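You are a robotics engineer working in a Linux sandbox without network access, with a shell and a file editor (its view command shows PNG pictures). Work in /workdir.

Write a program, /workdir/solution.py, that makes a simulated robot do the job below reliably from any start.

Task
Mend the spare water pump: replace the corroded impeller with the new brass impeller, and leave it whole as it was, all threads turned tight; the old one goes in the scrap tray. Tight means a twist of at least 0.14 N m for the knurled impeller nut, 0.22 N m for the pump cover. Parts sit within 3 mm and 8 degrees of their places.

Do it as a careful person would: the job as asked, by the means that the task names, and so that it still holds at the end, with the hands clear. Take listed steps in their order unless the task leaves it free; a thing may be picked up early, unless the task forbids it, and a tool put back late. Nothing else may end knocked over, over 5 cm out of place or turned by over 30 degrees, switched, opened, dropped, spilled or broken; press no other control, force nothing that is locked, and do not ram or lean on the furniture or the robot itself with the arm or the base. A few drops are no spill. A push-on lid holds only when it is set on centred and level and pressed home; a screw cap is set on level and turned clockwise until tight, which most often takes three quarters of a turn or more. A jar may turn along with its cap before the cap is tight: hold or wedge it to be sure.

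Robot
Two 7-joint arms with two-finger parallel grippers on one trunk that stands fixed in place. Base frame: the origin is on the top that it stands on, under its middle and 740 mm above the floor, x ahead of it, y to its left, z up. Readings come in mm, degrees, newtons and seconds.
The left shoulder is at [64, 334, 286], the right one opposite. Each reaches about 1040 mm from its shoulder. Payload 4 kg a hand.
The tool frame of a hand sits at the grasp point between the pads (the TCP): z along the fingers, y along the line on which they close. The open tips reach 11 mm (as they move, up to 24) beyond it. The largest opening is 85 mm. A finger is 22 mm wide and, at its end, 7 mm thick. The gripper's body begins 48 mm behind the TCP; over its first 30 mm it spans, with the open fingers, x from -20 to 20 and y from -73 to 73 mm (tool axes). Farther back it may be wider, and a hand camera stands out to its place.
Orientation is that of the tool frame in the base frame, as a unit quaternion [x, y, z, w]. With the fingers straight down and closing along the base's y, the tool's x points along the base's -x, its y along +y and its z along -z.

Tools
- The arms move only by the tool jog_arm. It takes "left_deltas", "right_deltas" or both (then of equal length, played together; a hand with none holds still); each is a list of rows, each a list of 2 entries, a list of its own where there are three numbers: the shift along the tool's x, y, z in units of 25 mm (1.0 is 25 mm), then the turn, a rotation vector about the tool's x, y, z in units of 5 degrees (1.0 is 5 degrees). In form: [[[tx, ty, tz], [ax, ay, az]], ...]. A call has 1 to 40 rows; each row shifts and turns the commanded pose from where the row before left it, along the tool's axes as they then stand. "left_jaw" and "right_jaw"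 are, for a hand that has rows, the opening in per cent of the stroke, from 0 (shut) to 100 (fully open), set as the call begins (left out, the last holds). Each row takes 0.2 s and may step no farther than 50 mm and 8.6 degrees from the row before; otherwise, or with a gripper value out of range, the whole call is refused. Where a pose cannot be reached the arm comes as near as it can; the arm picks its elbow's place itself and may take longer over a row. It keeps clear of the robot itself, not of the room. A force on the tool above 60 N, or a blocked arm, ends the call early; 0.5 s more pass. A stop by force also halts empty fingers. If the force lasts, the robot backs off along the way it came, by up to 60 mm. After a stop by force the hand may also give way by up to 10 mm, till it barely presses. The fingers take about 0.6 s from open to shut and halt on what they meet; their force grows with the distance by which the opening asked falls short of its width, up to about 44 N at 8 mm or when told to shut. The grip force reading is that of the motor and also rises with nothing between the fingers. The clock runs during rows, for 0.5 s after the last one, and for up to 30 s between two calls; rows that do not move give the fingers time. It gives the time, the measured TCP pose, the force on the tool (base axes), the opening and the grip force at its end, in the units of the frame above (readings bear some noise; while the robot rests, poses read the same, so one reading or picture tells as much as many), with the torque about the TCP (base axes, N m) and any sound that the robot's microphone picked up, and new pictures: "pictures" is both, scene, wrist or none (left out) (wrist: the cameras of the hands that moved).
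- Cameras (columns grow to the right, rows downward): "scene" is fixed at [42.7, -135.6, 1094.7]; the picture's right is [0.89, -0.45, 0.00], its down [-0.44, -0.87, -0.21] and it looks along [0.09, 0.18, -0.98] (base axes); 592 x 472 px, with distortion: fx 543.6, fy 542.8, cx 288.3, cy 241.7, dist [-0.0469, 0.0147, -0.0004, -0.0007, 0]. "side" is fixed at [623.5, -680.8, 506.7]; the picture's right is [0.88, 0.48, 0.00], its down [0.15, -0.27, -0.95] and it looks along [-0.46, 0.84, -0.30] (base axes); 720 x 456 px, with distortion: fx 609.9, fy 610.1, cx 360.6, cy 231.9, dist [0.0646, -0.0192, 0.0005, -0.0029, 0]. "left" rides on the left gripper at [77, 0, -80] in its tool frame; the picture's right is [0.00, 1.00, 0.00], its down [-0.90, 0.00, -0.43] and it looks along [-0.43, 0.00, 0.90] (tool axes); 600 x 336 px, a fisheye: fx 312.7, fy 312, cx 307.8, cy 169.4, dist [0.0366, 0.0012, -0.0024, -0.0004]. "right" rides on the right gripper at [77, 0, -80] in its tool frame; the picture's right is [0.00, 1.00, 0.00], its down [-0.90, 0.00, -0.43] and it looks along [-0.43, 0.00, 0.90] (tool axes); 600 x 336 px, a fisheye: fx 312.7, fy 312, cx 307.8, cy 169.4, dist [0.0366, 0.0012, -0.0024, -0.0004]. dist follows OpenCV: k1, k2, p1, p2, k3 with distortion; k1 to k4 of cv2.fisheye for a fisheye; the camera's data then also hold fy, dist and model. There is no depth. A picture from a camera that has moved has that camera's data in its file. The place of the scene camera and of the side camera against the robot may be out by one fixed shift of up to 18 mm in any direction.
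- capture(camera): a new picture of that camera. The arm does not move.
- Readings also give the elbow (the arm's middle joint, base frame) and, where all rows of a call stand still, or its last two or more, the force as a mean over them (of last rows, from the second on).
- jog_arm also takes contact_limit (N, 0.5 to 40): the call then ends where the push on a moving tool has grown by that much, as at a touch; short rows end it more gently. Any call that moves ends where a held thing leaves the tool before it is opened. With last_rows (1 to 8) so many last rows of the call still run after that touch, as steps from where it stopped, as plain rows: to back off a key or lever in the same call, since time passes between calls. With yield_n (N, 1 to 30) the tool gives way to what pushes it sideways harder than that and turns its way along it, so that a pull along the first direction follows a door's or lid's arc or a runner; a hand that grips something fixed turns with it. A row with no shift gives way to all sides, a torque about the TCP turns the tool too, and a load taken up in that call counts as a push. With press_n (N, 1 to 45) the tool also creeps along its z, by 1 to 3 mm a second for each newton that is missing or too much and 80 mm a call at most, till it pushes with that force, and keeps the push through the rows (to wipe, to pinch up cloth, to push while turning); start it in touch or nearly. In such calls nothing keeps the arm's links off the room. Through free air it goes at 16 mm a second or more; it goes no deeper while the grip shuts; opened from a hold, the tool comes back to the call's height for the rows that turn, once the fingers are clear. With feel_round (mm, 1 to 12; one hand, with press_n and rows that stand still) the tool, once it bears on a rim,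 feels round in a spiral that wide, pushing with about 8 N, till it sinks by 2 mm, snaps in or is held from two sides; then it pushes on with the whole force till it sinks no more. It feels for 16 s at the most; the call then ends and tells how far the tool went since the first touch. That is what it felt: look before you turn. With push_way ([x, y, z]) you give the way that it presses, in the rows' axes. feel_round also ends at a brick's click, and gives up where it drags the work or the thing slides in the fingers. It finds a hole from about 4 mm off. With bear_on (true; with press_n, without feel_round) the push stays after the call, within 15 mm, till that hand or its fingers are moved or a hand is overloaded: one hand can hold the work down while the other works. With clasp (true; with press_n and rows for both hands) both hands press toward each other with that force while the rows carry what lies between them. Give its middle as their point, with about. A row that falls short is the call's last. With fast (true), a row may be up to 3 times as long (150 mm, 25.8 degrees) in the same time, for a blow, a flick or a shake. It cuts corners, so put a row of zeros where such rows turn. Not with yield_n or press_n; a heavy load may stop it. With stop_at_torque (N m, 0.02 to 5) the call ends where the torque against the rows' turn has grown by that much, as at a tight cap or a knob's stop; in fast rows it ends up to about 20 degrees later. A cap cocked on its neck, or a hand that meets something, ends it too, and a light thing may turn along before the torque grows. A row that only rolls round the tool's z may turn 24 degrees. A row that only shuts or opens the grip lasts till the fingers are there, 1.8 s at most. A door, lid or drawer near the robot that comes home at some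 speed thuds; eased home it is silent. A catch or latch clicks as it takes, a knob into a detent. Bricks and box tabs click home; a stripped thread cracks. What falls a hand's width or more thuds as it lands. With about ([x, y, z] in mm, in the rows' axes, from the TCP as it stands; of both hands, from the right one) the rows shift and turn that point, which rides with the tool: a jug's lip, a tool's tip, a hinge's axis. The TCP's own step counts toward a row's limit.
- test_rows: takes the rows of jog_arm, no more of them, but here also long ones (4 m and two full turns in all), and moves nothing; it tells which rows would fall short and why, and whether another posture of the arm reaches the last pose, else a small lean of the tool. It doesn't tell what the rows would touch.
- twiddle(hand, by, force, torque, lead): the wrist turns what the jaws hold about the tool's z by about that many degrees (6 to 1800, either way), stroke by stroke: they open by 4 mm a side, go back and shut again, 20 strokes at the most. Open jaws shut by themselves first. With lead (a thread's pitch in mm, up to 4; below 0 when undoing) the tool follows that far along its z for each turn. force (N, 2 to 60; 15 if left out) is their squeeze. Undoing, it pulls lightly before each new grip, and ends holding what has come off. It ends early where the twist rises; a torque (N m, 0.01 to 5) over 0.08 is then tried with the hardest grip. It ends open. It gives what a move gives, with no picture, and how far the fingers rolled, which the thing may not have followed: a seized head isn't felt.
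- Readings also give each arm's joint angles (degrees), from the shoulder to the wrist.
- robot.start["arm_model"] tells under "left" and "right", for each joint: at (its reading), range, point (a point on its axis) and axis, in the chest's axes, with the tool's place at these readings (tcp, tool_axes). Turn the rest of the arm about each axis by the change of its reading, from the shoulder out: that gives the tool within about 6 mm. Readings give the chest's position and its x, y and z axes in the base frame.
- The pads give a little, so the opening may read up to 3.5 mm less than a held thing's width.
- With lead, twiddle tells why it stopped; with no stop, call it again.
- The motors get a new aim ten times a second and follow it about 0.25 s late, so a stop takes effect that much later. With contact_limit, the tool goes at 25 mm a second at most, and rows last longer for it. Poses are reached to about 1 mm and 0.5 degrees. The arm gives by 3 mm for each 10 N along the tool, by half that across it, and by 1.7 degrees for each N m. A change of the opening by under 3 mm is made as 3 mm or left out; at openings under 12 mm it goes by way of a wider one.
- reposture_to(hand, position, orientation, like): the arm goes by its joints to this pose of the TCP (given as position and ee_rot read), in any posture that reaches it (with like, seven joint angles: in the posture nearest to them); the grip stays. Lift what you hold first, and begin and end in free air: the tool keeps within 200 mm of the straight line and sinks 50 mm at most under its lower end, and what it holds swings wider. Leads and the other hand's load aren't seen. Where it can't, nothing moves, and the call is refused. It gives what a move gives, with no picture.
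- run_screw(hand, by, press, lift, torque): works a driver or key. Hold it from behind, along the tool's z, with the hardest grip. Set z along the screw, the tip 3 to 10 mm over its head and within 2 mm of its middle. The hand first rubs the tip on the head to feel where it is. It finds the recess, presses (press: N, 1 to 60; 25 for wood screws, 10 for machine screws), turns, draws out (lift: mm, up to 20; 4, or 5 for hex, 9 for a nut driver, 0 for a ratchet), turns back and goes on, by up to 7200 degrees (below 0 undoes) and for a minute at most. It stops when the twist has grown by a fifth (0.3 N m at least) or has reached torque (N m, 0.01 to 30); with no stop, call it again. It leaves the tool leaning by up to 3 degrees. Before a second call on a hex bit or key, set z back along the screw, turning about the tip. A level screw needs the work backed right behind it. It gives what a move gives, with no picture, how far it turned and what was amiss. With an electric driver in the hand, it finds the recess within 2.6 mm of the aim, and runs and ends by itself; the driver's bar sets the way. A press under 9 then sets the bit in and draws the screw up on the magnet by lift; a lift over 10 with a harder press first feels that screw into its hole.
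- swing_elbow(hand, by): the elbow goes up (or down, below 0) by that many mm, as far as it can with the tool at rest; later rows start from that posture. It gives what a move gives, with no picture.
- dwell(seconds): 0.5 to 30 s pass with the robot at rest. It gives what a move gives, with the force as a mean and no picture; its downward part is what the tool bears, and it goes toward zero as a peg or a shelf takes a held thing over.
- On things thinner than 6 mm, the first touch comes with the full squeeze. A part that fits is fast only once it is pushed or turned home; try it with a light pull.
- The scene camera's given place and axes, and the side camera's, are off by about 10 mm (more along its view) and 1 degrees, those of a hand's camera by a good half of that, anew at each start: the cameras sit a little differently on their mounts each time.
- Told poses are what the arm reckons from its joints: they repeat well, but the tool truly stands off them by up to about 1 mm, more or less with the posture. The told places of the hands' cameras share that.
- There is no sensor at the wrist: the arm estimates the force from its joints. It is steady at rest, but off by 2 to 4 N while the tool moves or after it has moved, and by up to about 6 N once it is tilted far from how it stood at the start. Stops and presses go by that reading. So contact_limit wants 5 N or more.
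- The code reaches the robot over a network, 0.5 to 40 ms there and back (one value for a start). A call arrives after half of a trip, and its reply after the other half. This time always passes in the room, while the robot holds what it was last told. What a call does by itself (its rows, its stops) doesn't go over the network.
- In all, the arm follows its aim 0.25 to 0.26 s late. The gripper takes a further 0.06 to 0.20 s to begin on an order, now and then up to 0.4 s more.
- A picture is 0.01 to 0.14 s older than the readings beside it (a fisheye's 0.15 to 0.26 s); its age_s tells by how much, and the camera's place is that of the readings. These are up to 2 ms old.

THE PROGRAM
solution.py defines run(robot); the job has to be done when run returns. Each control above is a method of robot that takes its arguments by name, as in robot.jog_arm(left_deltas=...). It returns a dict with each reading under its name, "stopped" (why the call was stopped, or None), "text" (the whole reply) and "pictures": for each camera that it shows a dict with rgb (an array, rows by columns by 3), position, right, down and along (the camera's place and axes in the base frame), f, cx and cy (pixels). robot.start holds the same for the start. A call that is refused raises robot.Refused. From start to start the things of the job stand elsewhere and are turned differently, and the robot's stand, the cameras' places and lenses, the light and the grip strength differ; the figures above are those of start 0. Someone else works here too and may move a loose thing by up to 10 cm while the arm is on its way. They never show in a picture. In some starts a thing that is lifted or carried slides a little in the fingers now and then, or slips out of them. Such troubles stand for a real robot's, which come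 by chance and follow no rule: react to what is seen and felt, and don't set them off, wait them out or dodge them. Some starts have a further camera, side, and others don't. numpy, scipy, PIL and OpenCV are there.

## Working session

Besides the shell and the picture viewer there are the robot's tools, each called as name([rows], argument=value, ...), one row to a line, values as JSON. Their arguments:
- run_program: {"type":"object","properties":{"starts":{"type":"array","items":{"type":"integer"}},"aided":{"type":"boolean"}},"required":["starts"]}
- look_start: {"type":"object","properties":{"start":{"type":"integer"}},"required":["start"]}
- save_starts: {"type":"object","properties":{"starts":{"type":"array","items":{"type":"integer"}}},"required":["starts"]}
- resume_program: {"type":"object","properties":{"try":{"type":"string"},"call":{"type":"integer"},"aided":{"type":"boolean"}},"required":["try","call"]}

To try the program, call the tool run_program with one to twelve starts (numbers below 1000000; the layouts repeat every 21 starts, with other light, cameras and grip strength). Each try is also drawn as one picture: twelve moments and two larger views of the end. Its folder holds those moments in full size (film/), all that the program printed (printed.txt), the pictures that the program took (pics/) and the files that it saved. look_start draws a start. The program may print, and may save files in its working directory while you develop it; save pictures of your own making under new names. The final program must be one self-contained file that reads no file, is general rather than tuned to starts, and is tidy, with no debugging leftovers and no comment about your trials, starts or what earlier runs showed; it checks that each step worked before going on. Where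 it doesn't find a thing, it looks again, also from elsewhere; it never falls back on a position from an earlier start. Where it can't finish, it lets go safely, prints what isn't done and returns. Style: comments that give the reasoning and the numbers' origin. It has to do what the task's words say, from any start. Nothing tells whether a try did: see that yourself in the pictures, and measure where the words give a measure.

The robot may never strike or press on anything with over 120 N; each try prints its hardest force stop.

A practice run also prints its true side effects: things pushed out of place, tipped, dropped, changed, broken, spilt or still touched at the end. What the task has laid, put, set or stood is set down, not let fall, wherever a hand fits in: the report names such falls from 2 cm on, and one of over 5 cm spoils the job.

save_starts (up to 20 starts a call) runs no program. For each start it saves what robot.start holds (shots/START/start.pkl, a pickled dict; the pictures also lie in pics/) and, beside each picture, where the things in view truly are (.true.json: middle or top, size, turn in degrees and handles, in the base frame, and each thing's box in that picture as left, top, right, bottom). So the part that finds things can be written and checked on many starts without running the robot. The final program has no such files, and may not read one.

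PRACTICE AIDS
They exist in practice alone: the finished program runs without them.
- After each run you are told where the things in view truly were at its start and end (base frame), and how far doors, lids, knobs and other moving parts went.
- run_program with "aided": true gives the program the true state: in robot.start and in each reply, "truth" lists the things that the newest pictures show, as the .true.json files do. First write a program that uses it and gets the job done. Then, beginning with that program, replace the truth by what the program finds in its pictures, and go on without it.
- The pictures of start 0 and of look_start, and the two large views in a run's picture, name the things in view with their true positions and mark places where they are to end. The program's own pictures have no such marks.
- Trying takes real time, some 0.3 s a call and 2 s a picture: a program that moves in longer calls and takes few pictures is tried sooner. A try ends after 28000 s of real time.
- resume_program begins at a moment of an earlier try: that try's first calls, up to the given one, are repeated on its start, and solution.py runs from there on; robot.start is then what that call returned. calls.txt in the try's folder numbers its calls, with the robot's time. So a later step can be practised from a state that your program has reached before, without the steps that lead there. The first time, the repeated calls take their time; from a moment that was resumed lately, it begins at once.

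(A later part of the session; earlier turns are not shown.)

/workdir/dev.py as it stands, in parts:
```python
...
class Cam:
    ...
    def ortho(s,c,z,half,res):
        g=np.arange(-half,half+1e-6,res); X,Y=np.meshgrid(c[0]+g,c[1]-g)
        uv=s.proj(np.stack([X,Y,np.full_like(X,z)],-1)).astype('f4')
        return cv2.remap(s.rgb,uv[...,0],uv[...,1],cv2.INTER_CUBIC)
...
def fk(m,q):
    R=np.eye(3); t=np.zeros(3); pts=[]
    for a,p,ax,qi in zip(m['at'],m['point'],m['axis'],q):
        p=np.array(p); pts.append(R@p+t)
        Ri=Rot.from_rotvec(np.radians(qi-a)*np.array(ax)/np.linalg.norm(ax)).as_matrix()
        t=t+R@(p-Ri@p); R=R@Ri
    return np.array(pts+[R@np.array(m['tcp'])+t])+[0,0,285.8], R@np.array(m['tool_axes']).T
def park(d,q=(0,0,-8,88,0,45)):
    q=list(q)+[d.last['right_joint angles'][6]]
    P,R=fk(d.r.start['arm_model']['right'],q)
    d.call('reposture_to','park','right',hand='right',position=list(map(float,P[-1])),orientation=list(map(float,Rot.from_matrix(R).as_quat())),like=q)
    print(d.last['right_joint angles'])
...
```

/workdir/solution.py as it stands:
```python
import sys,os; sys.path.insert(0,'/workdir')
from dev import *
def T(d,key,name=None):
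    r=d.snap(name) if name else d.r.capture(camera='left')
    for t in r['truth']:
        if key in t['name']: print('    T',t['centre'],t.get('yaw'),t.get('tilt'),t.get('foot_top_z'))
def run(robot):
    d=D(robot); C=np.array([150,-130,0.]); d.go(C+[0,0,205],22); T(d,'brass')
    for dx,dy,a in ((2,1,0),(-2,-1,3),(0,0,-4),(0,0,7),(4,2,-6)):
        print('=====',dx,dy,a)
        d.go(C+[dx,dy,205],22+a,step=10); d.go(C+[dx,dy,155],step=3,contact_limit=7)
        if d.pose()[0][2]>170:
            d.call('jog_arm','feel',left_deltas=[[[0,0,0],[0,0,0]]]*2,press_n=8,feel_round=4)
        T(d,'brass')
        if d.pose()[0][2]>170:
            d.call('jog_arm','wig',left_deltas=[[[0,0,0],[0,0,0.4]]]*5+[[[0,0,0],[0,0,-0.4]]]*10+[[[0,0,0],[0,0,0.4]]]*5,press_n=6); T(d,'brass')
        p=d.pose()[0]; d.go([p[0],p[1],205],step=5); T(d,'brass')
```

View /workdir/v/m.png

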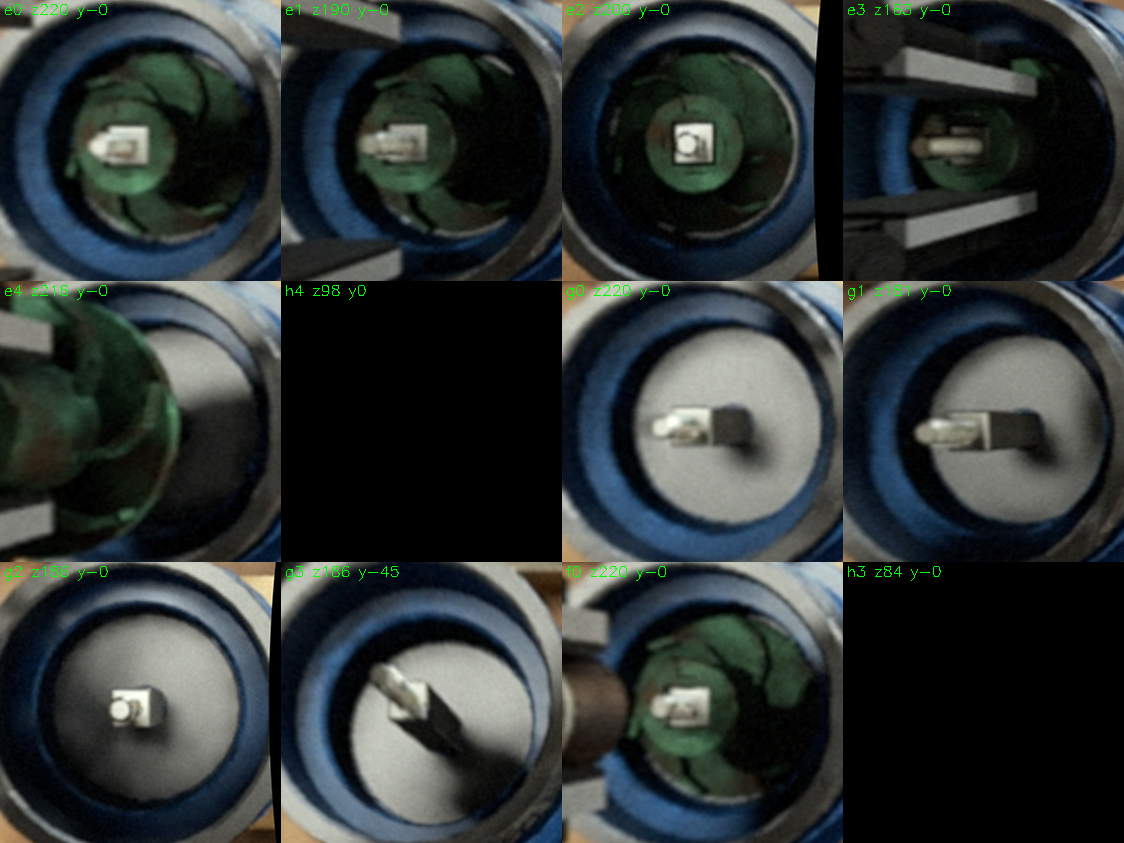

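```bash
cd /workdir && grep -rh "left the tool\|leaves the tool" runs/*/printed.txt | head -3 | cut -c1-400; cat > /tmp/p.py <<'EOF'
import pickle,glob
seen=set()
for f in glob.glob('/workdir/runs/*/*.pkl'):
    try: pic,rd,t=pickle.load(open(f,'rb'))
    except Exception: continue
    s=rd.get('stopped')
    if s and s[25:60] not in seen: seen.add(s[25:60]); print(s)
print(rd['text'])
print(t[0])
EOF
python3 /tmp/p.py; grep -h "fall short" runs/008_start18/printed.txt | head -3 | cut -c1-500; cat runs/019_start0/pics/618_left.json | head -c 600
```

```text
[go] t=94.5 p=[ 150.7 -131.3  259.9] yaw=-69.8 tilt=0.51 F=[0.5, 2.2, -1.5] T=[-0.26, 0.15, -0.15] w=0.0 g=29.8 q=[73.6, 24.2, -7.8, 84.8, 3.6, 70.7, -12.1] stop=stopped in row 7 (left hand): the held thing left the tool; the commanded pose is now the measured one
     > stopped in row 7 (left hand): the held thing left the tool; the commanded pose is now the measured one
[go] t=112.4 p=[ 157.8 -116.9  197.1] yaw=-93.9 tilt=0.11 F=[-0.9, 1.4, -1.7] T=[-0.31, 0.06, -0.04] w=0.0 g=34.1 q7=-3.4 stop=stopped in row 3 (left hand): the held thing left the tool; the commanded pose is now the 
stopped in row 6 (left hand): the force on the tool changed by as much as was asked; the commanded pose now lies on the row's line, as far along as the tool got
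stopped in row 7 (left hand): the held thing left the tool; the commanded pose is now the measured one
the grip shut on nothing
time_s: 302.8
left_position: [263.3, -31.2, 35.7]
left_ee_rot: [0.66, 0.751, 0.001, 0.001]
left_ft_force: [-0.5, 0.7, 0.0]
left_mean force: [-0.35, 0.81, 0.25]
left_ft_torque: [-0.07, -0.04, 0.17]
left_width: 22.4
left_finger_force: 43.7
left_joint angles: [92.5, 46.1, 48.2, 113.7, -50.3, 43.9, -111.2]
left_elbow: [54.1, 23.9, 573.9]
right_position: [535.6, -107.7, 629.5]
right_ee_rot: [0.074, 0.848, 0.408, 0.329]
right_ft_force: [-1.9, -0.4, -2.5]
right_mean force: [-1.93, -0.33, -2.43]
right_ft_torque: [0.01, -0.32, -0.41]
right_width: 85.1
right_finger_force: 0.0
right_joint angles: [-71.8, 21.2, -108.8, 80.1, 3.2, 44.8, 142.9]
right_elbow: [93.0, -473.9, 680.0]
left joints allow a turn about the tool's z of: [360.0, -80.0]
chest position: [0.1, -0.0, 285.8]
chest axes: [[1.0, 0.0, 0.0], [0.0, 1.0, 0.0], [0.0, 0.0, 1.0]]
{'name': 'new brass impeller', 'centre': [264.0, -31.0, 12.0], 'size': [52.0, 52.0, 24.0], 'yaw': 77.0, 'tilt': 1, 'foot_top_z': [0.0, 25.0]}
{"position": [160.6, -205.0, 285.6], "right": [-0.99, -0.141, 0.0035], "down": [-0.1258, 0.8943, 0.4293], "along": [-0.0636, 0.4246, -0.9032], "f": 312.7, "cx": 307.8, "cy": 169.4, "fy": 312.0, "dist": [0.0366, 0.0012, -0.0024, -0.0004], "model": "fisheye", "age_s": 0.196}
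```

```bash
mkdir -p /workdir/src && cd /workdir && cat > src/arm0.py <<'EOF'
import numpy as np, cv2, pickle
from scipy.spatial.transform import Rotation
STILL = [[0, 0, 0], [0, 0, 0]]
class Trouble(Exception): pass
class Slip(Trouble): pass
def tool_axes(yaw, lean=0.0):
    c, s = np.cos(np.radians(yaw)), np.sin(np.radians(yaw))
    return np.array([[c, s, 0], [s, -c, 0], [0, 0, -1]]) @ Rotation.from_rotvec([0, np.radians(lean), 0]).as_matrix()
def wrap(angle, period=360.0):
    return (angle + period / 2) % period - period / 2
def tool_pose(model, chest, joints):
    turn, shift = np.eye(3), np.zeros(3)
    for at, point, axis, joint in zip(model["at"], model["point"], model["axis"], joints):
        one = Rotation.from_rotvec(np.radians(joint - at) * np.array(axis) / np.linalg.norm(axis)).as_matrix()
        shift = shift + turn @ (point - one @ point)
        turn = turn @ one
    return chest + turn @ model["tcp"] + shift, turn @ np.transpose(model["tool_axes"])
class Arm:
    def __init__(self, robot):
        self.robot, self.read = robot, robot.start
        self.shoulder = np.array(robot.start["arm_model"]["left"]["point"][0][:2])
        self.lean = 0.0
        self.yaw = self.straight_yaw(self.place) - self.read["left_joint angles"][6]
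        self.take_measured()
    @property
    def place(self): return np.array(self.read["left_position"], float)
    @property
    def axes(self): return Rotation.from_quat(self.read["left_ee_rot"]).as_matrix()
    def straight_yaw(self, place):
        away = np.asarray(place[:2]) - self.shoulder
        return np.degrees(np.arctan2(away[1], away[0]))
    def take_measured(self):
        self.aim, self.aim_axes = self.place, self.axes
        self.yaw += wrap(np.degrees(np.arctan2(self.aim_axes[0, 1], -self.aim_axes[1, 1])) - self.yaw)
    def rows(self, way, step=40.0, turn=8.0):
        place, axes, yaw, lean, rows = self.aim, self.aim_axes, self.yaw, self.lean, []
        for goal, to_yaw, to_lean in way:
            shift = np.asarray(goal, float) - place
            askew = Rotation.from_matrix(tool_axes(yaw, lean).T @ axes).as_rotvec()
            angle = np.hypot(to_yaw - yaw, to_lean - lean) + np.degrees(np.linalg.norm(askew))
            count = int(np.ceil(max(np.linalg.norm(shift) / step, angle / turn, 1)))
            for part in np.arange(1, count + 1) / count:
                then = tool_axes(yaw + (to_yaw - yaw) * part, lean + (to_lean - lean) * part)
                then = then @ Rotation.from_rotvec(askew * (1 - part)).as_matrix()
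                rows.append([np.round(axes.T @ shift / count / 25, 6).tolist(),
                             np.round(np.degrees(Rotation.from_matrix(axes.T @ then).as_rotvec()) / 5, 6).tolist()])
                axes = then
            place, yaw, lean = place + shift, to_yaw, to_lean
        return rows
    def reaches(self, *way):
        return "every row is in reach" in self.robot.test_rows(left_deltas=self.rows(way, 1000, 60))["text"]
    def move(self, place, yaw=None, lean=None, step=40.0):
        yaw = self.yaw if yaw is None else yaw; lean = self.lean if lean is None else lean
        rows = self.rows([(place, yaw, lean)], step) + [STILL]
        self.aim, self.aim_axes, self.yaw, self.lean = np.array(place, float), tool_axes(yaw, lean), yaw, lean
        for first in range(0, len(rows), 40):
            self.read = self.robot.jog_arm(left_deltas=rows[first:first + 40])
            if self.read['stopped']: print('STOP', self.read['stopped'], self.place); self.take_measured(); return False
        if np.linalg.norm(self.place - self.aim) > 3: print('SHORT', self.aim, self.place, yaw); self.take_measured(); return False
        return True
    def pose_right(self, joints):
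        joints = [*joints, self.read["right_joint angles"][6]]
        place, axes = tool_pose(self.robot.start["arm_model"]["right"], np.array(self.read["chest position"]), joints)
        self.read = self.robot.reposture_to(hand="right", position=place.tolist(), orientation=Rotation.from_matrix(axes).as_quat().tolist(), like=joints)
        if self.read['stopped'] or np.abs(np.array(self.read['right_joint angles']) - joints).max() > 8: print('PARK', joints, self.read['right_joint angles'], self.read['stopped'])
EOF
cat > src/look.py <<'EOF'
def run(robot):
    a = Arm(robot); T = {}
    def snap(name, cam='left'):
        r = robot.capture(camera=cam); pic = r['pictures'][cam]
        for t in r['truth']: T[t['name']] = t
        pickle.dump((pic, {k: v for k, v in a.read.items() if k != 'pictures'}, r['truth']), open(name + '.pkl', 'wb'))
    for t in robot.start['truth']: T[t['name']] = t
    j1 = a.read['right_joint angles'][0]
    a.pose_right([j1, 0, j1 - 8, 88, 0, 92]); a.pose_right([-20, 0, -20, 88, 0, 92])
    snap('scene1', 'scene')
    a.move([250, -50, 400], -90); snap('hover')
    a.pose_right([-73, 20, -108, 80, 0, 45]); snap('scene2', 'scene')
    C = np.array([*T['pump cover']['centre'][:2], 0]); home = round(a.straight_yaw(C) / 15) * 15
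    ok = [y for y in range(home - 180, home + 181, 15) if a.reaches((C + [0, 0, 330], y, 0), (C + [0, 0, 163], y, 0))]
    print('home', home, 'ok', ok)
    y = min([y for y in ok if y + 45 in ok and y - 45 in ok and y + 15 in ok and y - 15 in ok], key=lambda y: abs(y - home - 20))
    a.move(C + [0, 0, 400], y); snap('pump400')
    a.move(C + [0, 0, 320]); snap('pump320'); a.move(C + [0, 0, 250], y - 45); snap('pump250a'); a.move(C + [0, 0, 250], y + 45); snap('pump250b')
    a.move(C + [0, 0, 330], y)
    K = np.array([*T['scrap tray']['centre'][:2], 0]); a.move(K + [0, 0, 330], 0); snap('tray330'); a.move(K + [0, 0, 220]); snap('tray220'); a.move(K + [0, 0, 330])
    for i in range(3):
        K = np.array([*T['new brass impeller']['centre'][:2], 0])
        a.move(K + [0, 0, 330], 0); snap('imp330')
        if np.linalg.norm(K[:2] - T['new brass impeller']['centre'][:2]) < 3: break
        print('MOVED', K, T['new brass impeller']['centre'])
    a.move(K + [0, 0, 220]); snap('imp220')
    print('imp', K, T['new brass impeller']['centre'], 'upright', [y for y in range(-180, 121, 30) if a.reaches((K + [0, 0, 220], y, 0), (K + [0, 0, 35], y, 0))])
    if a.reaches((K + [0, 0, 110], 0, 0)) and np.linalg.norm(K - C) > 135:
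        a.move(K + [0, 0, 110]); snap('imp110')
    print('imp', T['new brass impeller']['centre'])
EOF
cat src/arm0.py src/look.py > solution.py
```

```text
(no output)
```

run_program(starts=[7,8,9,20], aided=true)

```text
start 7: the program ran to its end; ended at 39 s after 64 calls; force stops 0; side effects: none; picture: runs/023_start7/film.png
truly, at the start (base frame, mm): new brass impeller middle [238.0, 94.0, 12.0], turned 66.0 degrees; pump cover middle [150.0, -130.0, 169.0], turned 90.0 degrees; scrap tray top [130.0, 60.0, 4.0], turned 0.0 degrees
truly, at the end (base frame, mm): new brass impeller middle [238.0, 94.0, 12.0], turned 66.0 degrees; pump cover middle [150.0, -130.0, 169.0], turned 90.0 degrees; scrap tray top [130.0, 60.0, 4.0], turned 0.0 degrees; scrap tray middle [130.0, 60.0, 11.0], turned 90.0 degrees; yoke middle [145.0, 236.0, 19.0], turned 90.0 degrees; feed auger middle [274.0, 315.0, 24.0], turned 90.0 degrees; small enamel cup middle [180.0, 340.0, 17.0], turned 90.0 degrees; grinding ring middle [277.0, 459.0, 37.0], turned 90.0 degrees; leaflet middle [-177.0, 48.0, 133.0], turned 94.0 degrees; grinding plate middle [277.0, 518.0, 37.0], turned 90.0 degrees
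PARK [124.1, 0, 116.1, 88, 0, 92, 130.0] [115.1, 0.9, 107.9, 88.2, -0.8, 91.9, 130.8] None
PARK [-20, 0, -20, 88, 0, 92, 130.8] [21.5, -1.2, 21.0, 89.1, 0.3, 92.0, 130.4] None
home -75 ok [-255, -240, -225, -210, -195, -180, -165, -150, -135, -120, -105, -90, -75, -60, -45, -30, -15, 0, 15, 30, 45, 60, 75, 90, 105]
imp [238.  94.   0.] [238.0, 94.0, 12.0] upright [-180, -150, -120, -90, -60, -30, 0, 30, 60, 90, 120]
imp [238.0, 94.0, 12.0]

start 8: the program ran to its end; ended at 34 s after 62 calls; force stops 0; side effects: none; picture: runs/023_start8/film.png
truly, at the start (base frame, mm): new brass impeller middle [249.0, -111.0, 12.0], turned 66.0 degrees; pump cover middle [150.0, -130.0, 169.0], turned 90.0 degrees; scrap tray top [130.0, 60.0, 4.0], turned 0.0 degrees; fridge right door middle [263.0, -811.0, 537.0], turned to 0.0 degrees (shut 0.0, open 110.0)
truly, at the end (base frame, mm): new brass impeller middle [249.0, -111.0, 12.0], turned 66.0 degrees; pump cover middle [150.0, -130.0, 169.0], turned 90.0 degrees; scrap tray top [130.0, 60.0, 4.0], turned 0.0 degrees; scrap tray middle [130.0, 60.0, 11.0], turned 90.0 degrees; yoke middle [145.0, 236.0, 19.0], turned 90.0 degrees
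truly, parts that move: fridge right door turns from 0 (shut) to 110 (open) degrees: 0 at the start, 0 to 0 on the way, 0 at the end
PARK [-20, 0, -20, 88, 0, 92, -129.4] [-1.7, -0.5, -1.7, 88.5, -0.1, 92.1, -129.4] None
home -75 ok [-255, -240, -225, -210, -195, -180, -165, -150, -135, -120, -105, -90, -75, -60, -45, -30, -15, 0, 15, 30, 45, 60, 75, 90, 105]
imp [ 249. -111.    0.] [249.0, -111.0, 12.0] upright [-180, -150, -120, -90, -60, -30, 0, 30, 60, 90, 120]
imp [249.0, -111.0, 12.0]

start 9: the program ran to its end; ended at 34 s after 62 calls; force stops 0; side effects: none; picture: runs/023_start9/film.png
truly, at the start (base frame, mm): new brass impeller middle [165.0, -346.0, 12.0], turned 19.0 degrees; pump cover middle [20.0, -200.0, 169.0], turned 0.0 degrees; scrap tray top [210.0, -180.0, 4.0], turned -90.0 degrees; leaflet middle [314.0, 72.0, 133.0], turned -9.0 degrees; feed auger middle [465.0, -324.0, 24.0], turned 0.0 degrees; yoke middle [386.0, -195.0, 19.0], turned 0.0 degrees
truly, at the end (base frame, mm): new brass impeller middle [165.0, -346.0, 12.0], turned 19.0 degrees; pump cover middle [20.0, -200.0, 169.0], turned 0.0 degrees; scrap tray top [210.0, -180.0, 4.0], turned -90.0 degrees; scrap tray middle [210.0, -180.0, 11.0], turned 0.0 degrees; yoke middle [386.0, -195.0, 19.0], turned 0.0 degrees; feed auger middle [465.0, -324.0, 24.0], turned 0.0 degrees; small enamel cup middle [490.0, -230.0, 17.0], turned 0.0 degrees
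PARK [-5.5, 0, -13.5, 88, 0, 92, -144.9] [16.1, -0.7, 7.8, 88.7, 0.1, 91.9, -145.0] None
PARK [-20, 0, -20, 88, 0, 92, -145.0] [11.9, -1.0, 11.7, 89.1, -0.1, 91.8, -145.0] None
home -90 ok [-270, -255, -240, -225, -210, -195, -180, -165, -150, -135, -120, -30, -15, 0, 15, 30, 45, 60, 75, 90]
SHORT [ 165. -346.  330.] [ 175.7 -305.7  329.5] 0
SHORT [ 165. -346.  220.] [ 167.3 -334.8  248.4] 0.2291848751256964
imp [ 165. -346.    0.] [165.0, -346.0, 12.0] upright []
imp [165.0, -346.0, 12.0]

start 20: the program ran to its end; ended at 39 s after 64 calls; force stops 0; side effects: none; picture: runs/023_start20/film.png
truly, at the start (base frame, mm): new brass impeller middle [209.0, -305.0, 12.0], turned 0.0 degrees; pump cover middle [20.0, -200.0, 169.0], turned 0.0 degrees; scrap tray top [210.0, -180.0, 4.0], turned -90.0 degrees; leaflet middle [364.0, 90.0, 133.0], turned 16.0 degrees; yoke middle [386.0, -195.0, 19.0], turned 0.0 degrees; small enamel cup middle [490.0, -230.0, 17.0], turned 0.0 degrees
truly, at the end (base frame, mm): new brass impeller middle [209.0, -305.0, 12.0], turned 0.0 degrees; pump cover middle [20.0, -200.0, 169.0], turned 0.0 degrees; scrap tray top [210.0, -180.0, 4.0], turned -90.0 degrees; scrap tray middle [210.0, -180.0, 11.0], turned 0.0 degrees; yoke middle [386.0, -195.0, 19.0], turned 0.0 degrees; feed auger middle [465.0, -324.0, 24.0], turned 0.0 degrees; small enamel cup middle [490.0, -230.0, 17.0], turned 0.0 degrees; grinding ring middle [608.0, -327.0, 37.0], turned 0.0 degrees; leaflet middle [364.0, 90.0, 133.0], turned 16.0 degrees
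PARK [70.3, 0, 62.3, 88, 0, 92, 144.0] [60.2, 0.5, 52.3, 87.7, -0.3, 92.2, 144.1] None
PARK [-20, 0, -20, 88, 0, 92, 144.1] [26.0, -1.4, 25.1, 89.3, 0.6, 92.0, 143.2] None
home -90 ok [-270, -255, -240, -225, -210, -195, -180, -165, -150, -135, -120, -30, -15, 0, 15, 30, 45, 60, 75, 90]
SHORT [ 209. -305.  330.] [ 209.5 -298.5  329.1] 0
imp [ 209. -305.    0.] [209.0, -305.0, 12.0] upright [-120, -90, -60, -30, 0, 30, 60, 90, 120]
imp [209.0, -305.0, 12.0]
```

```bash
cd /workdir && sed -i "s/if self.read\['stopped'\] or np.abs(np.array(self.read\['right_joint angles'\]) - joints).max() > 8/if self.read['stopped'] or (joints[1] and np.abs(np.array(self.read['right_joint angles']) - joints).max() > 4)/" src/arm0.py && sed -i "s/^    print('home', home, 'ok', ok)//; s/^    print('imp', T.*//; s/print('imp', K, T\['new brass impeller'\]\['centre'\], 'upright'/print('upright'/" src/look.py && cat src/arm0.py src/look.py > solution.py
```

```text
(no output)
```

run_program(starts=[0,1,2,3,4,5,6,10,11], aided=true)

```text
start 0: the program ran to its end; ended at 36 s after 64 calls; force stops 0; side effects: none; picture: runs/024_start0/film.png
truly, at the start (base frame, mm): new brass impeller middle [262.0, -32.0, 12.0], turned 66.0 degrees; pump cover middle [150.0, -130.0, 169.0], turned 90.0 degrees; scrap tray top [130.0, 60.0, 4.0], turned 0.0 degrees
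truly, at the end (base frame, mm): new brass impeller middle [262.0, -32.0, 12.0], turned 66.0 degrees; pump cover middle [150.0, -130.0, 169.0], turned 90.0 degrees; scrap tray top [130.0, 60.0, 4.0], turned 0.0 degrees; scrap tray middle [130.0, 60.0, 11.0], turned 90.0 degrees; yoke middle [145.0, 236.0, 19.0], turned 90.0 degrees; feed auger middle [274.0, 315.0, 24.0], turned 90.0 degrees; small enamel cup middle [180.0, 340.0, 17.0], turned 90.0 degrees
upright [-180, -150, -120, -90, -60, -30, 0, 30, 60, 90, 120]

start 1: the program ran to its end; ended at 34 s after 62 calls; force stops 0; side effects: none; picture: runs/024_start1/film.png
truly, at the start (base frame, mm): new brass impeller middle [254.0, -56.0, 12.0], turned 65.0 degrees; pump cover middle [150.0, -130.0, 169.0], turned 90.0 degrees; scrap tray top [130.0, 60.0, 4.0], turned 0.0 degrees
truly, at the end (base frame, mm): new brass impeller middle [254.0, -56.0, 12.0], turned 65.0 degrees; pump cover middle [150.0, -130.0, 169.0], turned 90.0 degrees; scrap tray top [130.0, 60.0, 4.0], turned 0.0 degrees; scrap tray middle [130.0, 60.0, 11.0], turned 90.0 degrees; yoke middle [145.0, 236.0, 19.0], turned 90.0 degrees; feed auger middle [274.0, 315.0, 24.0], turned 90.0 degrees
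upright [-180, -150, -120, -90, -60, -30, 0, 30, 60, 90, 120]

start 2: the program ran to its end; ended at 34 s after 64 calls; force stops 0; side effects: none; picture: runs/024_start2/film.png
truly, at the start (base frame, mm): new brass impeller middle [244.0, -289.0, 12.0], turned -33.0 degrees; pump cover middle [20.0, -200.0, 169.0], turned 0.0 degrees; scrap tray top [210.0, -180.0, 4.0], turned -90.0 degrees; leaflet middle [334.0, 123.0, 133.0], turned -18.0 degrees; yoke middle [386.0, -195.0, 19.0], turned 0.0 degrees; small enamel cup middle [490.0, -230.0, 17.0], turned 0.0 degrees; feed auger middle [465.0, -324.0, 24.0], turned 0.0 degrees
truly, at the end (base frame, mm): new brass impeller middle [244.0, -289.0, 12.0], turned -33.0 degrees; pump cover middle [20.0, -200.0, 169.0], turned 0.0 degrees; scrap tray top [210.0, -180.0, 4.0], turned -90.0 degrees; scrap tray middle [210.0, -180.0, 11.0], turned 0.0 degrees; yoke middle [386.0, -195.0, 19.0], turned 0.0 degrees; feed auger middle [465.0, -324.0, 24.0], turned 0.0 degrees; small enamel cup middle [490.0, -230.0, 17.0], turned 0.0 degrees; grinding ring middle [608.0, -327.0, 37.0], turned 0.0 degrees; leaflet middle [334.0, 123.0, 133.0], turned -18.0 degrees; grinding plate middle [668.0, -327.0, 37.0], turned 0.0 degrees
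upright [-180, -150, -120, -90, -60, -30, 0, 30, 60, 90, 120]

start 3: the program ran to its end; ended at 34 s after 62 calls; force stops 0; side effects: none; picture: runs/024_start3/film.png
truly, at the start (base frame, mm): new brass impeller middle [168.0, -278.0, 12.0], turned 5.0 degrees; pump cover middle [20.0, -200.0, 169.0], turned 0.0 degrees; scrap tray top [210.0, -180.0, 4.0], turned -90.0 degrees; leaflet middle [370.0, 91.0, 133.0], turned 9.0 degrees; yoke middle [386.0, -195.0, 19.0], turned 0.0 degrees; feed auger middle [465.0, -324.0, 24.0], turned 0.0 degrees; small enamel cup middle [490.0, -230.0, 17.0], turned 0.0 degrees; scrap tray middle [210.0, -180.0, 11.0], turned 0.0 degrees; grinding ring middle [608.0, -327.0, 37.0], turned 0.0 degrees; grinding plate middle [668.0, -327.0, 37.0], turned 0.0 degrees
truly, at the end (base frame, mm): new brass impeller middle [168.0, -278.0, 12.0], turned 5.0 degrees; pump cover middle [20.0, -200.0, 169.0], turned 0.0 degrees; scrap tray top [210.0, -180.0, 4.0], turned -90.0 degrees; scrap tray middle [210.0, -180.0, 11.0], turned 0.0 degrees; yoke middle [386.0, -195.0, 19.0], turned 0.0 degrees; feed auger middle [465.0, -324.0, 24.0], turned 0.0 degrees; small enamel cup middle [490.0, -230.0, 17.0], turned 0.0 degrees; leaflet middle [370.0, 91.0, 133.0], turned 9.0 degrees
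SHORT [ 168. -278.  220.] [ 167.8 -278.6  229.7] 0
upright []

start 4: the program ran to its end; ended at 34 s after 64 calls; force stops 0; side effects: none; picture: runs/024_start4/film.png
truly, at the start (base frame, mm): new brass impeller middle [205.0, -289.0, 12.0], turned -4.0 degrees; pump cover middle [20.0, -200.0, 169.0], turned 0.0 degrees; scrap tray top [210.0, -180.0, 4.0], turned -90.0 degrees; leaflet middle [294.0, 67.0, 133.0], turned 18.0 degrees; feed auger middle [465.0, -324.0, 24.0], turned 0.0 degrees; yoke middle [386.0, -195.0, 19.0], turned 0.0 degrees
truly, at the end (base frame, mm): new brass impeller middle [205.0, -289.0, 12.0], turned -4.0 degrees; pump cover middle [20.0, -200.0, 169.0], turned 0.0 degrees; scrap tray top [210.0, -180.0, 4.0], turned -90.0 degrees; scrap tray middle [210.0, -180.0, 11.0], turned 0.0 degrees; yoke middle [386.0, -195.0, 19.0], turned 0.0 degrees; feed auger middle [465.0, -324.0, 24.0], turned 0.0 degrees; small enamel cup middle [490.0, -230.0, 17.0], turned 0.0 degrees; leaflet middle [294.0, 67.0, 133.0], turned 18.0 degrees; grinding ring middle [608.0, -327.0, 37.0], turned 0.0 degrees
upright [-120, -90, -60, -30, 0, 30, 60, 90, 120]

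start 5: the program ran to its end; ended at 34 s after 64 calls; force stops 0; side effects: none; picture: runs/024_start5/film.png
truly, at the start (base frame, mm): new brass impeller middle [287.0, -67.0, 12.0], turned 85.0 degrees; pump cover middle [150.0, -130.0, 169.0], turned 90.0 degrees; scrap tray top [130.0, 60.0, 4.0], turned 0.0 degrees; fridge right door middle [263.0, -811.0, 537.0], turned to 0.0 degrees (shut 0.0, open 110.0)
truly, at the end (base frame, mm): new brass impeller middle [287.0, -67.0, 12.0], turned 85.0 degrees; pump cover middle [150.0, -130.0, 169.0], turned 90.0 degrees; scrap tray top [130.0, 60.0, 4.0], turned 0.0 degrees; scrap tray middle [130.0, 60.0, 11.0], turned 90.0 degrees; yoke middle [145.0, 236.0, 19.0], turned 90.0 degrees; feed auger middle [274.0, 315.0, 24.0], turned 90.0 degrees; small enamel cup middle [180.0, 340.0, 17.0], turned 90.0 degrees
truly, parts that move: fridge right door turns from 0 (shut) to 110 (open) degrees: 0 at the start, 0 to 0 on the way, 0 at the end
upright [-180, -150, -120, -90, -60, -30, 0, 30, 60, 90, 120]

start 6: the program ran to its end; ended at 36 s after 64 calls; force stops 0; side effects: none; picture: runs/024_start6/film.png
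truly, at the start (base frame, mm): new brass impeller middle [185.0, -283.0, 12.0], turned -2.0 degrees; pump cover middle [20.0, -200.0, 169.0], turned 0.0 degrees; scrap tray top [210.0, -180.0, 4.0], turned -90.0 degrees; leaflet middle [322.0, 116.0, 133.0], turned -8.0 degrees; yoke middle [386.0, -195.0, 19.0], turned 0.0 degrees; small enamel cup middle [490.0, -230.0, 17.0], turned 0.0 degrees
truly, at the end (base frame, mm): new brass impeller middle [185.0, -283.0, 12.0], turned -2.0 degrees; pump cover middle [20.0, -200.0, 169.0], turned 0.0 degrees; scrap tray top [210.0, -180.0, 4.0], turned -90.0 degrees; scrap tray middle [210.0, -180.0, 11.0], turned 0.0 degrees; yoke middle [386.0, -195.0, 19.0], turned 0.0 degrees; feed auger middle [465.0, -324.0, 24.0], turned 0.0 degrees; small enamel cup middle [490.0, -230.0, 17.0], turned 0.0 degrees; leaflet middle [322.0, 116.0, 133.0], turned -8.0 degrees; grinding ring middle [608.0, -327.0, 37.0], turned 0.0 degrees
upright [-30, 0, 30, 60, 90]

start 10: the program ran to its end; ended at 38 s after 64 calls; force stops 0; side effects: none; picture: runs/024_start10/film.png
truly, at the start (base frame, mm): new brass impeller middle [238.0, 23.0, 12.0], turned 123.0 degrees; pump cover middle [150.0, -130.0, 169.0], turned 90.0 degrees; scrap tray top [130.0, 60.0, 4.0], turned 0.0 degrees
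truly, at the end (base frame, mm): new brass impeller middle [238.0, 23.0, 12.0], turned 123.0 degrees; pump cover middle [150.0, -130.0, 169.0], turned 90.0 degrees; scrap tray top [130.0, 60.0, 4.0], turned 0.0 degrees; scrap tray middle [130.0, 60.0, 11.0], turned 90.0 degrees; yoke middle [145.0, 236.0, 19.0], turned 90.0 degrees; feed auger middle [274.0, 315.0, 24.0], turned 90.0 degrees; small enamel cup middle [180.0, 340.0, 17.0], turned 90.0 degrees; leaflet middle [-195.0, 61.0, 133.0], turned 96.0 degrees; grinding ring middle [277.0, 459.0, 37.0], turned 90.0 degrees
upright [-180, -150, -120, -90, -60, -30, 0, 30, 60, 90, 120]

start 11: the program ran to its end; ended at 33 s after 64 calls; force stops 0; side effects: none; picture: runs/024_start11/film.png
truly, at the start (base frame, mm): new brass impeller middle [224.0, 84.0, 12.0], turned 94.0 degrees; pump cover middle [150.0, -130.0, 169.0], turned 90.0 degrees; scrap tray top [130.0, 60.0, 4.0], turned 0.0 degrees; feed auger middle [274.0, 315.0, 24.0], turned 90.0 degrees; scrap tray middle [130.0, 60.0, 11.0], turned 90.0 degrees; yoke middle [145.0, 236.0, 19.0], turned 90.0 degrees
truly, at the end (base frame, mm): new brass impeller middle [224.0, 84.0, 12.0], turned 94.0 degrees; pump cover middle [150.0, -130.0, 169.0], turned 90.0 degrees; scrap tray top [130.0, 60.0, 4.0], turned 0.0 degrees; scrap tray middle [130.0, 60.0, 11.0], turned 90.0 degrees; yoke middle [145.0, 236.0, 19.0], turned 90.0 degrees; feed auger middle [274.0, 315.0, 24.0], turned 90.0 degrees; small enamel cup middle [180.0, 340.0, 17.0], turned 90.0 degrees; grinding ring middle [277.0, 459.0, 37.0], turned 90.0 degrees; leaflet middle [-188.0, -20.0, 133.0], turned 91.0 degrees; grinding plate middle [277.0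, 518.0, 37.0], turned 90.0 degrees
upright [-180, -150, -120, -90, -60, -30, 0, 30, 60, 90, 120]
```

run_program(starts=[12,13,14,15,16,17,18,19], aided=true)

```text
start 12: the program ran to its end; ended at 34 s after 64 calls; force stops 0; side effects: none; picture: runs/025_start12/film.png
truly, at the start (base frame, mm): new brass impeller middle [266.0, -10.0, 12.0], turned 86.0 degrees; pump cover middle [150.0, -130.0, 169.0], turned 90.0 degrees; scrap tray top [130.0, 60.0, 4.0], turned 0.0 degrees
truly, at the end (base frame, mm): new brass impeller middle [266.0, -10.0, 12.0], turned 86.0 degrees; pump cover middle [150.0, -130.0, 169.0], turned 90.0 degrees; scrap tray top [130.0, 60.0, 4.0], turned 0.0 degrees; scrap tray middle [130.0, 60.0, 11.0], turned 90.0 degrees; yoke middle [145.0, 236.0, 19.0], turned 90.0 degrees; feed auger middle [274.0, 315.0, 24.0], turned 90.0 degrees; small enamel cup middle [180.0, 340.0, 17.0], turned 90.0 degrees
upright [-180, -150, -120, -90, -60, -30, 0, 30, 60, 90, 120]

start 13: the program ran to its end; ended at 36 s after 64 calls; force stops 0; side effects: none; picture: runs/025_start13/film.png
truly, at the start (base frame, mm): new brass impeller middle [232.0, 53.0, 12.0], turned 76.0 degrees; pump cover middle [150.0, -130.0, 169.0], turned 90.0 degrees; scrap tray top [130.0, 60.0, 4.0], turned 0.0 degrees
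truly, at the end (base frame, mm): new brass impeller middle [232.0, 53.0, 12.0], turned 76.0 degrees; pump cover middle [150.0, -130.0, 169.0], turned 90.0 degrees; scrap tray top [130.0, 60.0, 4.0], turned 0.0 degrees; scrap tray middle [130.0, 60.0, 11.0], turned 90.0 degrees; yoke middle [145.0, 236.0, 19.0], turned 90.0 degrees; feed auger middle [274.0, 315.0, 24.0], turned 90.0 degrees; small enamel cup middle [180.0, 340.0, 17.0], turned 90.0 degrees; grinding ring middle [277.0, 459.0, 37.0], turned 90.0 degrees
upright [-180, -150, -120, -90, -60, -30, 0, 30, 60, 90, 120]

start 14: the program ran to its end; ended at 34 s after 64 calls; force stops 0; side effects: none; picture: runs/025_start14/film.png
truly, at the start (base frame, mm): new brass impeller middle [255.0, -9.0, 12.0], turned 95.0 degrees; pump cover middle [150.0, -130.0, 169.0], turned 90.0 degrees; scrap tray top [130.0, 60.0, 4.0], turned 0.0 degrees; feed auger middle [274.0, 315.0, 24.0], turned 90.0 degrees
truly, at the end (base frame, mm): new brass impeller middle [255.0, -9.0, 12.0], turned 95.0 degrees; pump cover middle [150.0, -130.0, 169.0], turned 90.0 degrees; scrap tray top [130.0, 60.0, 4.0], turned 0.0 degrees; scrap tray middle [130.0, 60.0, 11.0], turned 90.0 degrees; yoke middle [145.0, 236.0, 19.0], turned 90.0 degrees; feed auger middle [274.0, 315.0, 24.0], turned 90.0 degrees; small enamel cup middle [180.0, 340.0, 17.0], turned 90.0 degrees
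upright [-180, -150, -120, -90, -60, -30, 0, 30, 60, 90, 120]

start 15: the program ran to its end; ended at 36 s after 64 calls; force stops 0; side effects: none; picture: runs/025_start15/film.png
truly, at the start (base frame, mm): new brass impeller middle [249.0, -19.0, 12.0], turned 101.0 degrees; pump cover middle [150.0, -130.0, 169.0], turned 90.0 degrees; scrap tray top [130.0, 60.0, 4.0], turned 0.0 degrees
truly, at the end (base frame, mm): new brass impeller middle [249.0, -19.0, 12.0], turned 101.0 degrees; pump cover middle [150.0, -130.0, 169.0], turned 90.0 degrees; scrap tray top [130.0, 60.0, 4.0], turned 0.0 degrees; scrap tray middle [130.0, 60.0, 11.0], turned 90.0 degrees; yoke middle [145.0, 236.0, 19.0], turned 90.0 degrees; feed auger middle [274.0, 315.0, 24.0], turned 90.0 degrees; small enamel cup middle [180.0, 340.0, 17.0], turned 90.0 degrees; leaflet middle [-183.0, 126.0, 133.0], turned 88.0 degrees
upright [-180, -150, -120, -90, -60, -30, 0, 30, 60, 90, 120]

start 16: the program ran to its end; ended at 34 s after 62 calls; force stops 0; side effects: none; picture: runs/025_start16/film.png
truly, at the start (base frame, mm): new brass impeller middle [174.0, -321.0, 12.0], turned -37.0 degrees; pump cover middle [20.0, -200.0, 169.0], turned 0.0 degrees; scrap tray top [210.0, -180.0, 4.0], turned -90.0 degrees; leaflet middle [309.0, 13.0, 133.0], turned -7.0 degrees; feed auger middle [465.0, -324.0, 24.0], turned 0.0 degrees
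truly, at the end (base frame, mm): new brass impeller middle [174.0, -321.0, 12.0], turned -37.0 degrees; pump cover middle [20.0, -200.0, 169.0], turned 0.0 degrees; scrap tray top [210.0, -180.0, 4.0], turned -90.0 degrees; scrap tray middle [210.0, -180.0, 11.0], turned 0.0 degrees; yoke middle [386.0, -195.0, 19.0], turned 0.0 degrees; feed auger middle [465.0, -324.0, 24.0], turned 0.0 degrees; leaflet middle [309.0, 13.0, 133.0], turned -7.0 degrees; small enamel cup middle [490.0, -230.0, 17.0], turned 0.0 degrees
SHORT [ 174. -321.  330.] [ 177.  -304.9  329.2] 0
SHORT [ 174. -321.  220.] [ 174.6 -318.7  240.3] -0.11482104772022694
upright []

start 17: the program ran to its end; ended at 36 s after 64 calls; force stops 0; side effects: none; picture: runs/025_start17/film.png
truly, at the start (base frame, mm): new brass impeller middle [288.0, -93.0, 12.0], turned 112.0 degrees; pump cover middle [150.0, -130.0, 169.0], turned 90.0 degrees; scrap tray top [130.0, 60.0, 4.0], turned 0.0 degrees
truly, at the end (base frame, mm): new brass impeller middle [288.0, -93.0, 12.0], turned 112.0 degrees; pump cover middle [150.0, -130.0, 169.0], turned 90.0 degrees; scrap tray top [130.0, 60.0, 4.0], turned 0.0 degrees; scrap tray middle [130.0, 60.0, 11.0], turned 90.0 degrees; yoke middle [145.0, 236.0, 19.0], turned 90.0 degrees; feed auger middle [274.0, 315.0, 24.0], turned 90.0 degrees
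upright [-180, -150, -120, -90, -60, -30, 0, 30, 60, 90, 120]

start 18: the program ran to its end; ended at 32 s after 62 calls; force stops 0; side effects: none; picture: runs/025_start18/film.png
truly, at the start (base frame, mm): new brass impeller middle [157.0, -326.0, 12.0], turned -17.0 degrees; pump cover middle [20.0, -200.0, 169.0], turned 0.0 degrees; scrap tray top [210.0, -180.0, 4.0], turned -90.0 degrees; leaflet middle [332.0, 48.0, 133.0], turned -16.0 degrees
truly, at the end (base frame, mm): new brass impeller middle [157.0, -326.0, 12.0], turned -17.0 degrees; pump cover middle [20.0, -200.0, 169.0], turned 0.0 degrees; scrap tray top [210.0, -180.0, 4.0], turned -90.0 degrees; scrap tray middle [210.0, -180.0, 11.0], turned 0.0 degrees; yoke middle [386.0, -195.0, 19.0], turned 0.0 degrees; feed auger middle [465.0, -324.0, 24.0], turned 0.0 degrees; small enamel cup middle [490.0, -230.0, 17.0], turned 0.0 degrees; leaflet middle [332.0, 48.0, 133.0], turned -16.0 degrees
PARK [-73, 20, -108, 80, 0, 45, -160.3] [-74.5, 18.4, -106.8, 79.8, -4.1, 45.4, -157.4] None
SHORT [ 157. -326.  330.] [ 163.9 -307.8  328.7] 0
SHORT [ 157. -326.  220.] [ 158.7 -319.1  257. ] 0.11459197919614894
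upright []

start 19: the program ran to its end; ended at 35 s after 64 calls; force stops 0; side effects: none; picture: runs/025_start19/film.png
truly, at the start (base frame, mm): new brass impeller middle [279.0, 12.0, 12.0], turned 82.0 degrees; pump cover middle [150.0, -130.0, 169.0], turned 90.0 degrees; scrap tray top [130.0, 60.0, 4.0], turned 0.0 degrees
truly, at the end (base frame, mm): new brass impeller middle [279.0, 12.0, 12.0], turned 82.0 degrees; pump cover middle [150.0, -130.0, 169.0], turned 90.0 degrees; scrap tray top [130.0, 60.0, 4.0], turned 0.0 degrees; scrap tray middle [130.0, 60.0, 11.0], turned 90.0 degrees; yoke middle [145.0, 236.0, 19.0], turned 90.0 degrees; feed auger middle [274.0, 315.0, 24.0], turned 90.0 degrees; small enamel cup middle [180.0, 340.0, 17.0], turned 90.0 degrees
upright [-180, -150, -120, -90, -60, -30, 0, 30, 60, 90, 120]
```

```bash
cd /workdir
cat > data.py <<'EOF'
import sys,glob; sys.path.insert(0,'/workdir')
from dev import *
def folder(n): return [f for f in sorted(glob.glob(f'/workdir/runs/02[345]_start{n}'))][-1]
def load(n,name):
    pic,rd,t=pickle.load(open(f'{folder(n)}/{name}.pkl','rb')); return pic,rd,{x['name']:x for x in t}
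def sheet(ims,cols,path='/workdir/v/m.png',labels=None):
    ims=[np.ascontiguousarray((np.dstack([i]*3) if i.ndim==2 else i)[:,:,::-1]).astype('u1') for i in ims]
    for k,i in enumerate(ims): cv2.putText(i,str(labels[k] if labels else k),(3,14),0,0.5,(0,255,0),1)
    while len(ims)%cols: ims.append(ims[0]*0)
    cv2.imwrite(path,np.vstack([np.hstack(ims[i:i+cols]) for i in range(0,len(ims),cols)]))
EOF
python3 -c "
from data import *
sheet([cv2.resize(load(n,'pump320')[0]['rgb'],None,fx=0.5,fy=0.5,interpolation=cv2.INTER_AREA) for n in range(21)],5)"
```

```text
(no output)
```

View /workdir/v/m.png

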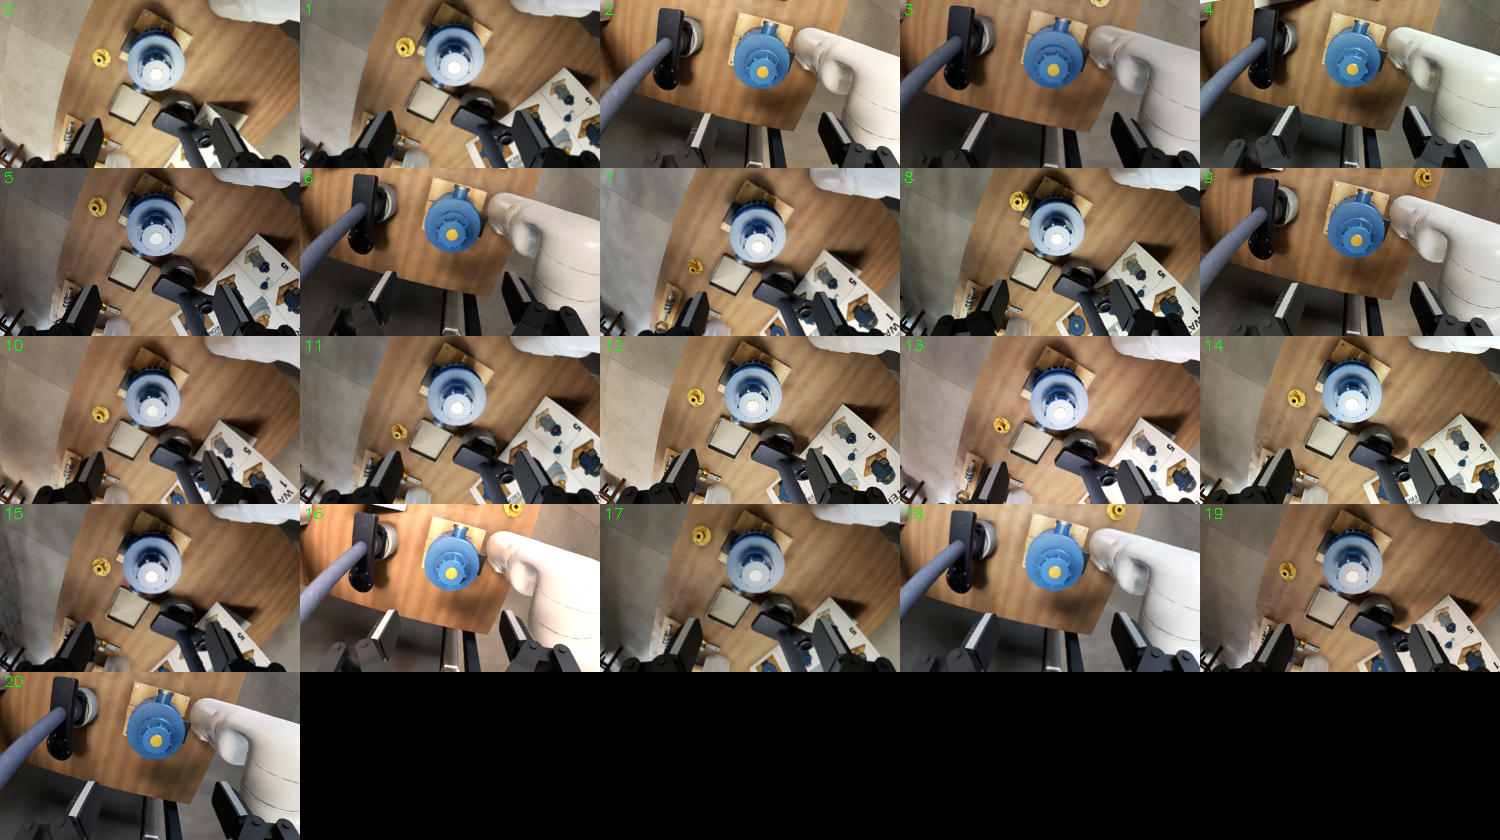

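```bash
cd /workdir && python3 -c "
from data import *
ims=[]
for n in range(21):
    pic,rd,T=load(n,'scene2'); c=Cam(pic); ims.append(c.ortho([130,-110],0,330,3.1))
sheet(ims,7)"
```

```text
(no output)
```

View /workdir/v/m.png

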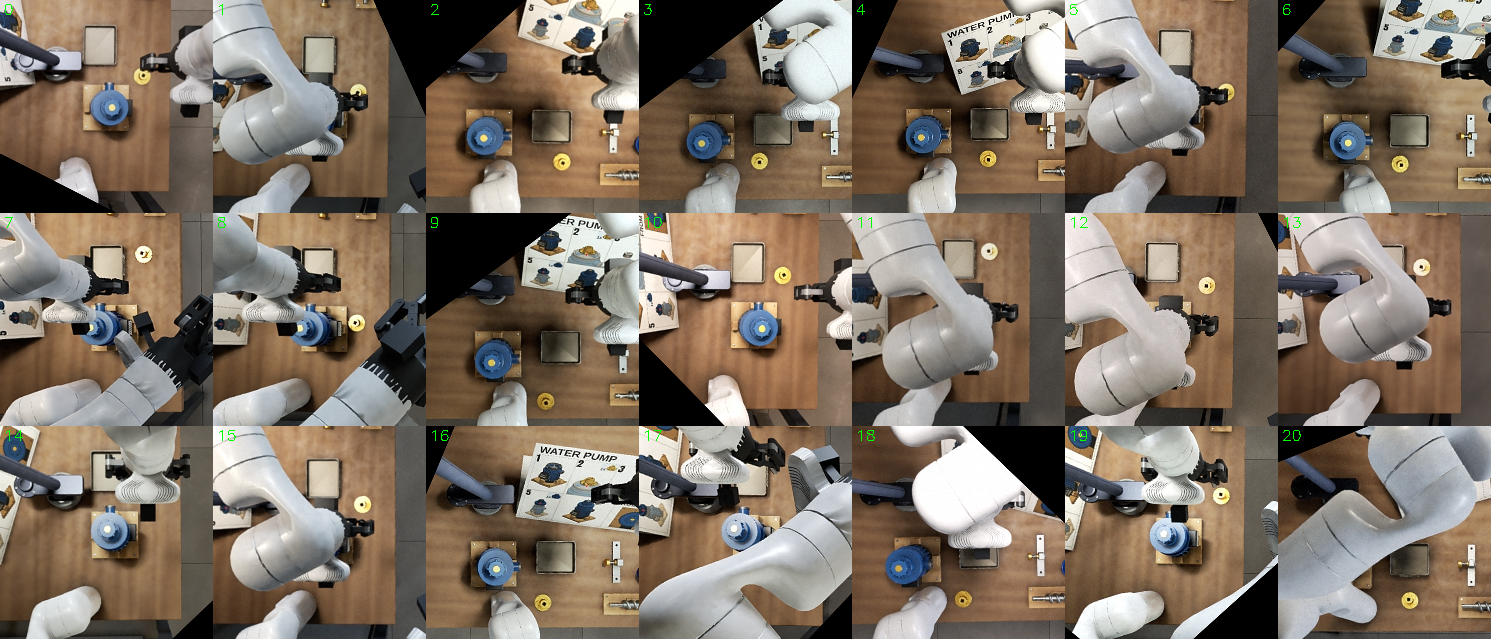

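```bash
cd /workdir && python3 -c "
from data import *
ims=[]
for n in range(21):
    c=Cam(st(n)['pictures']['scene']); ims.append(c.ortho([130,-110],0,330,3.1))
for n in (0,2,7,8,9,16,19):
    c=Cam(load(n,'hover')[0]); ims.append(c.ortho([130,-110],0,330,3.1))
sheet(ims,7)"
```

```text
(no output)
```

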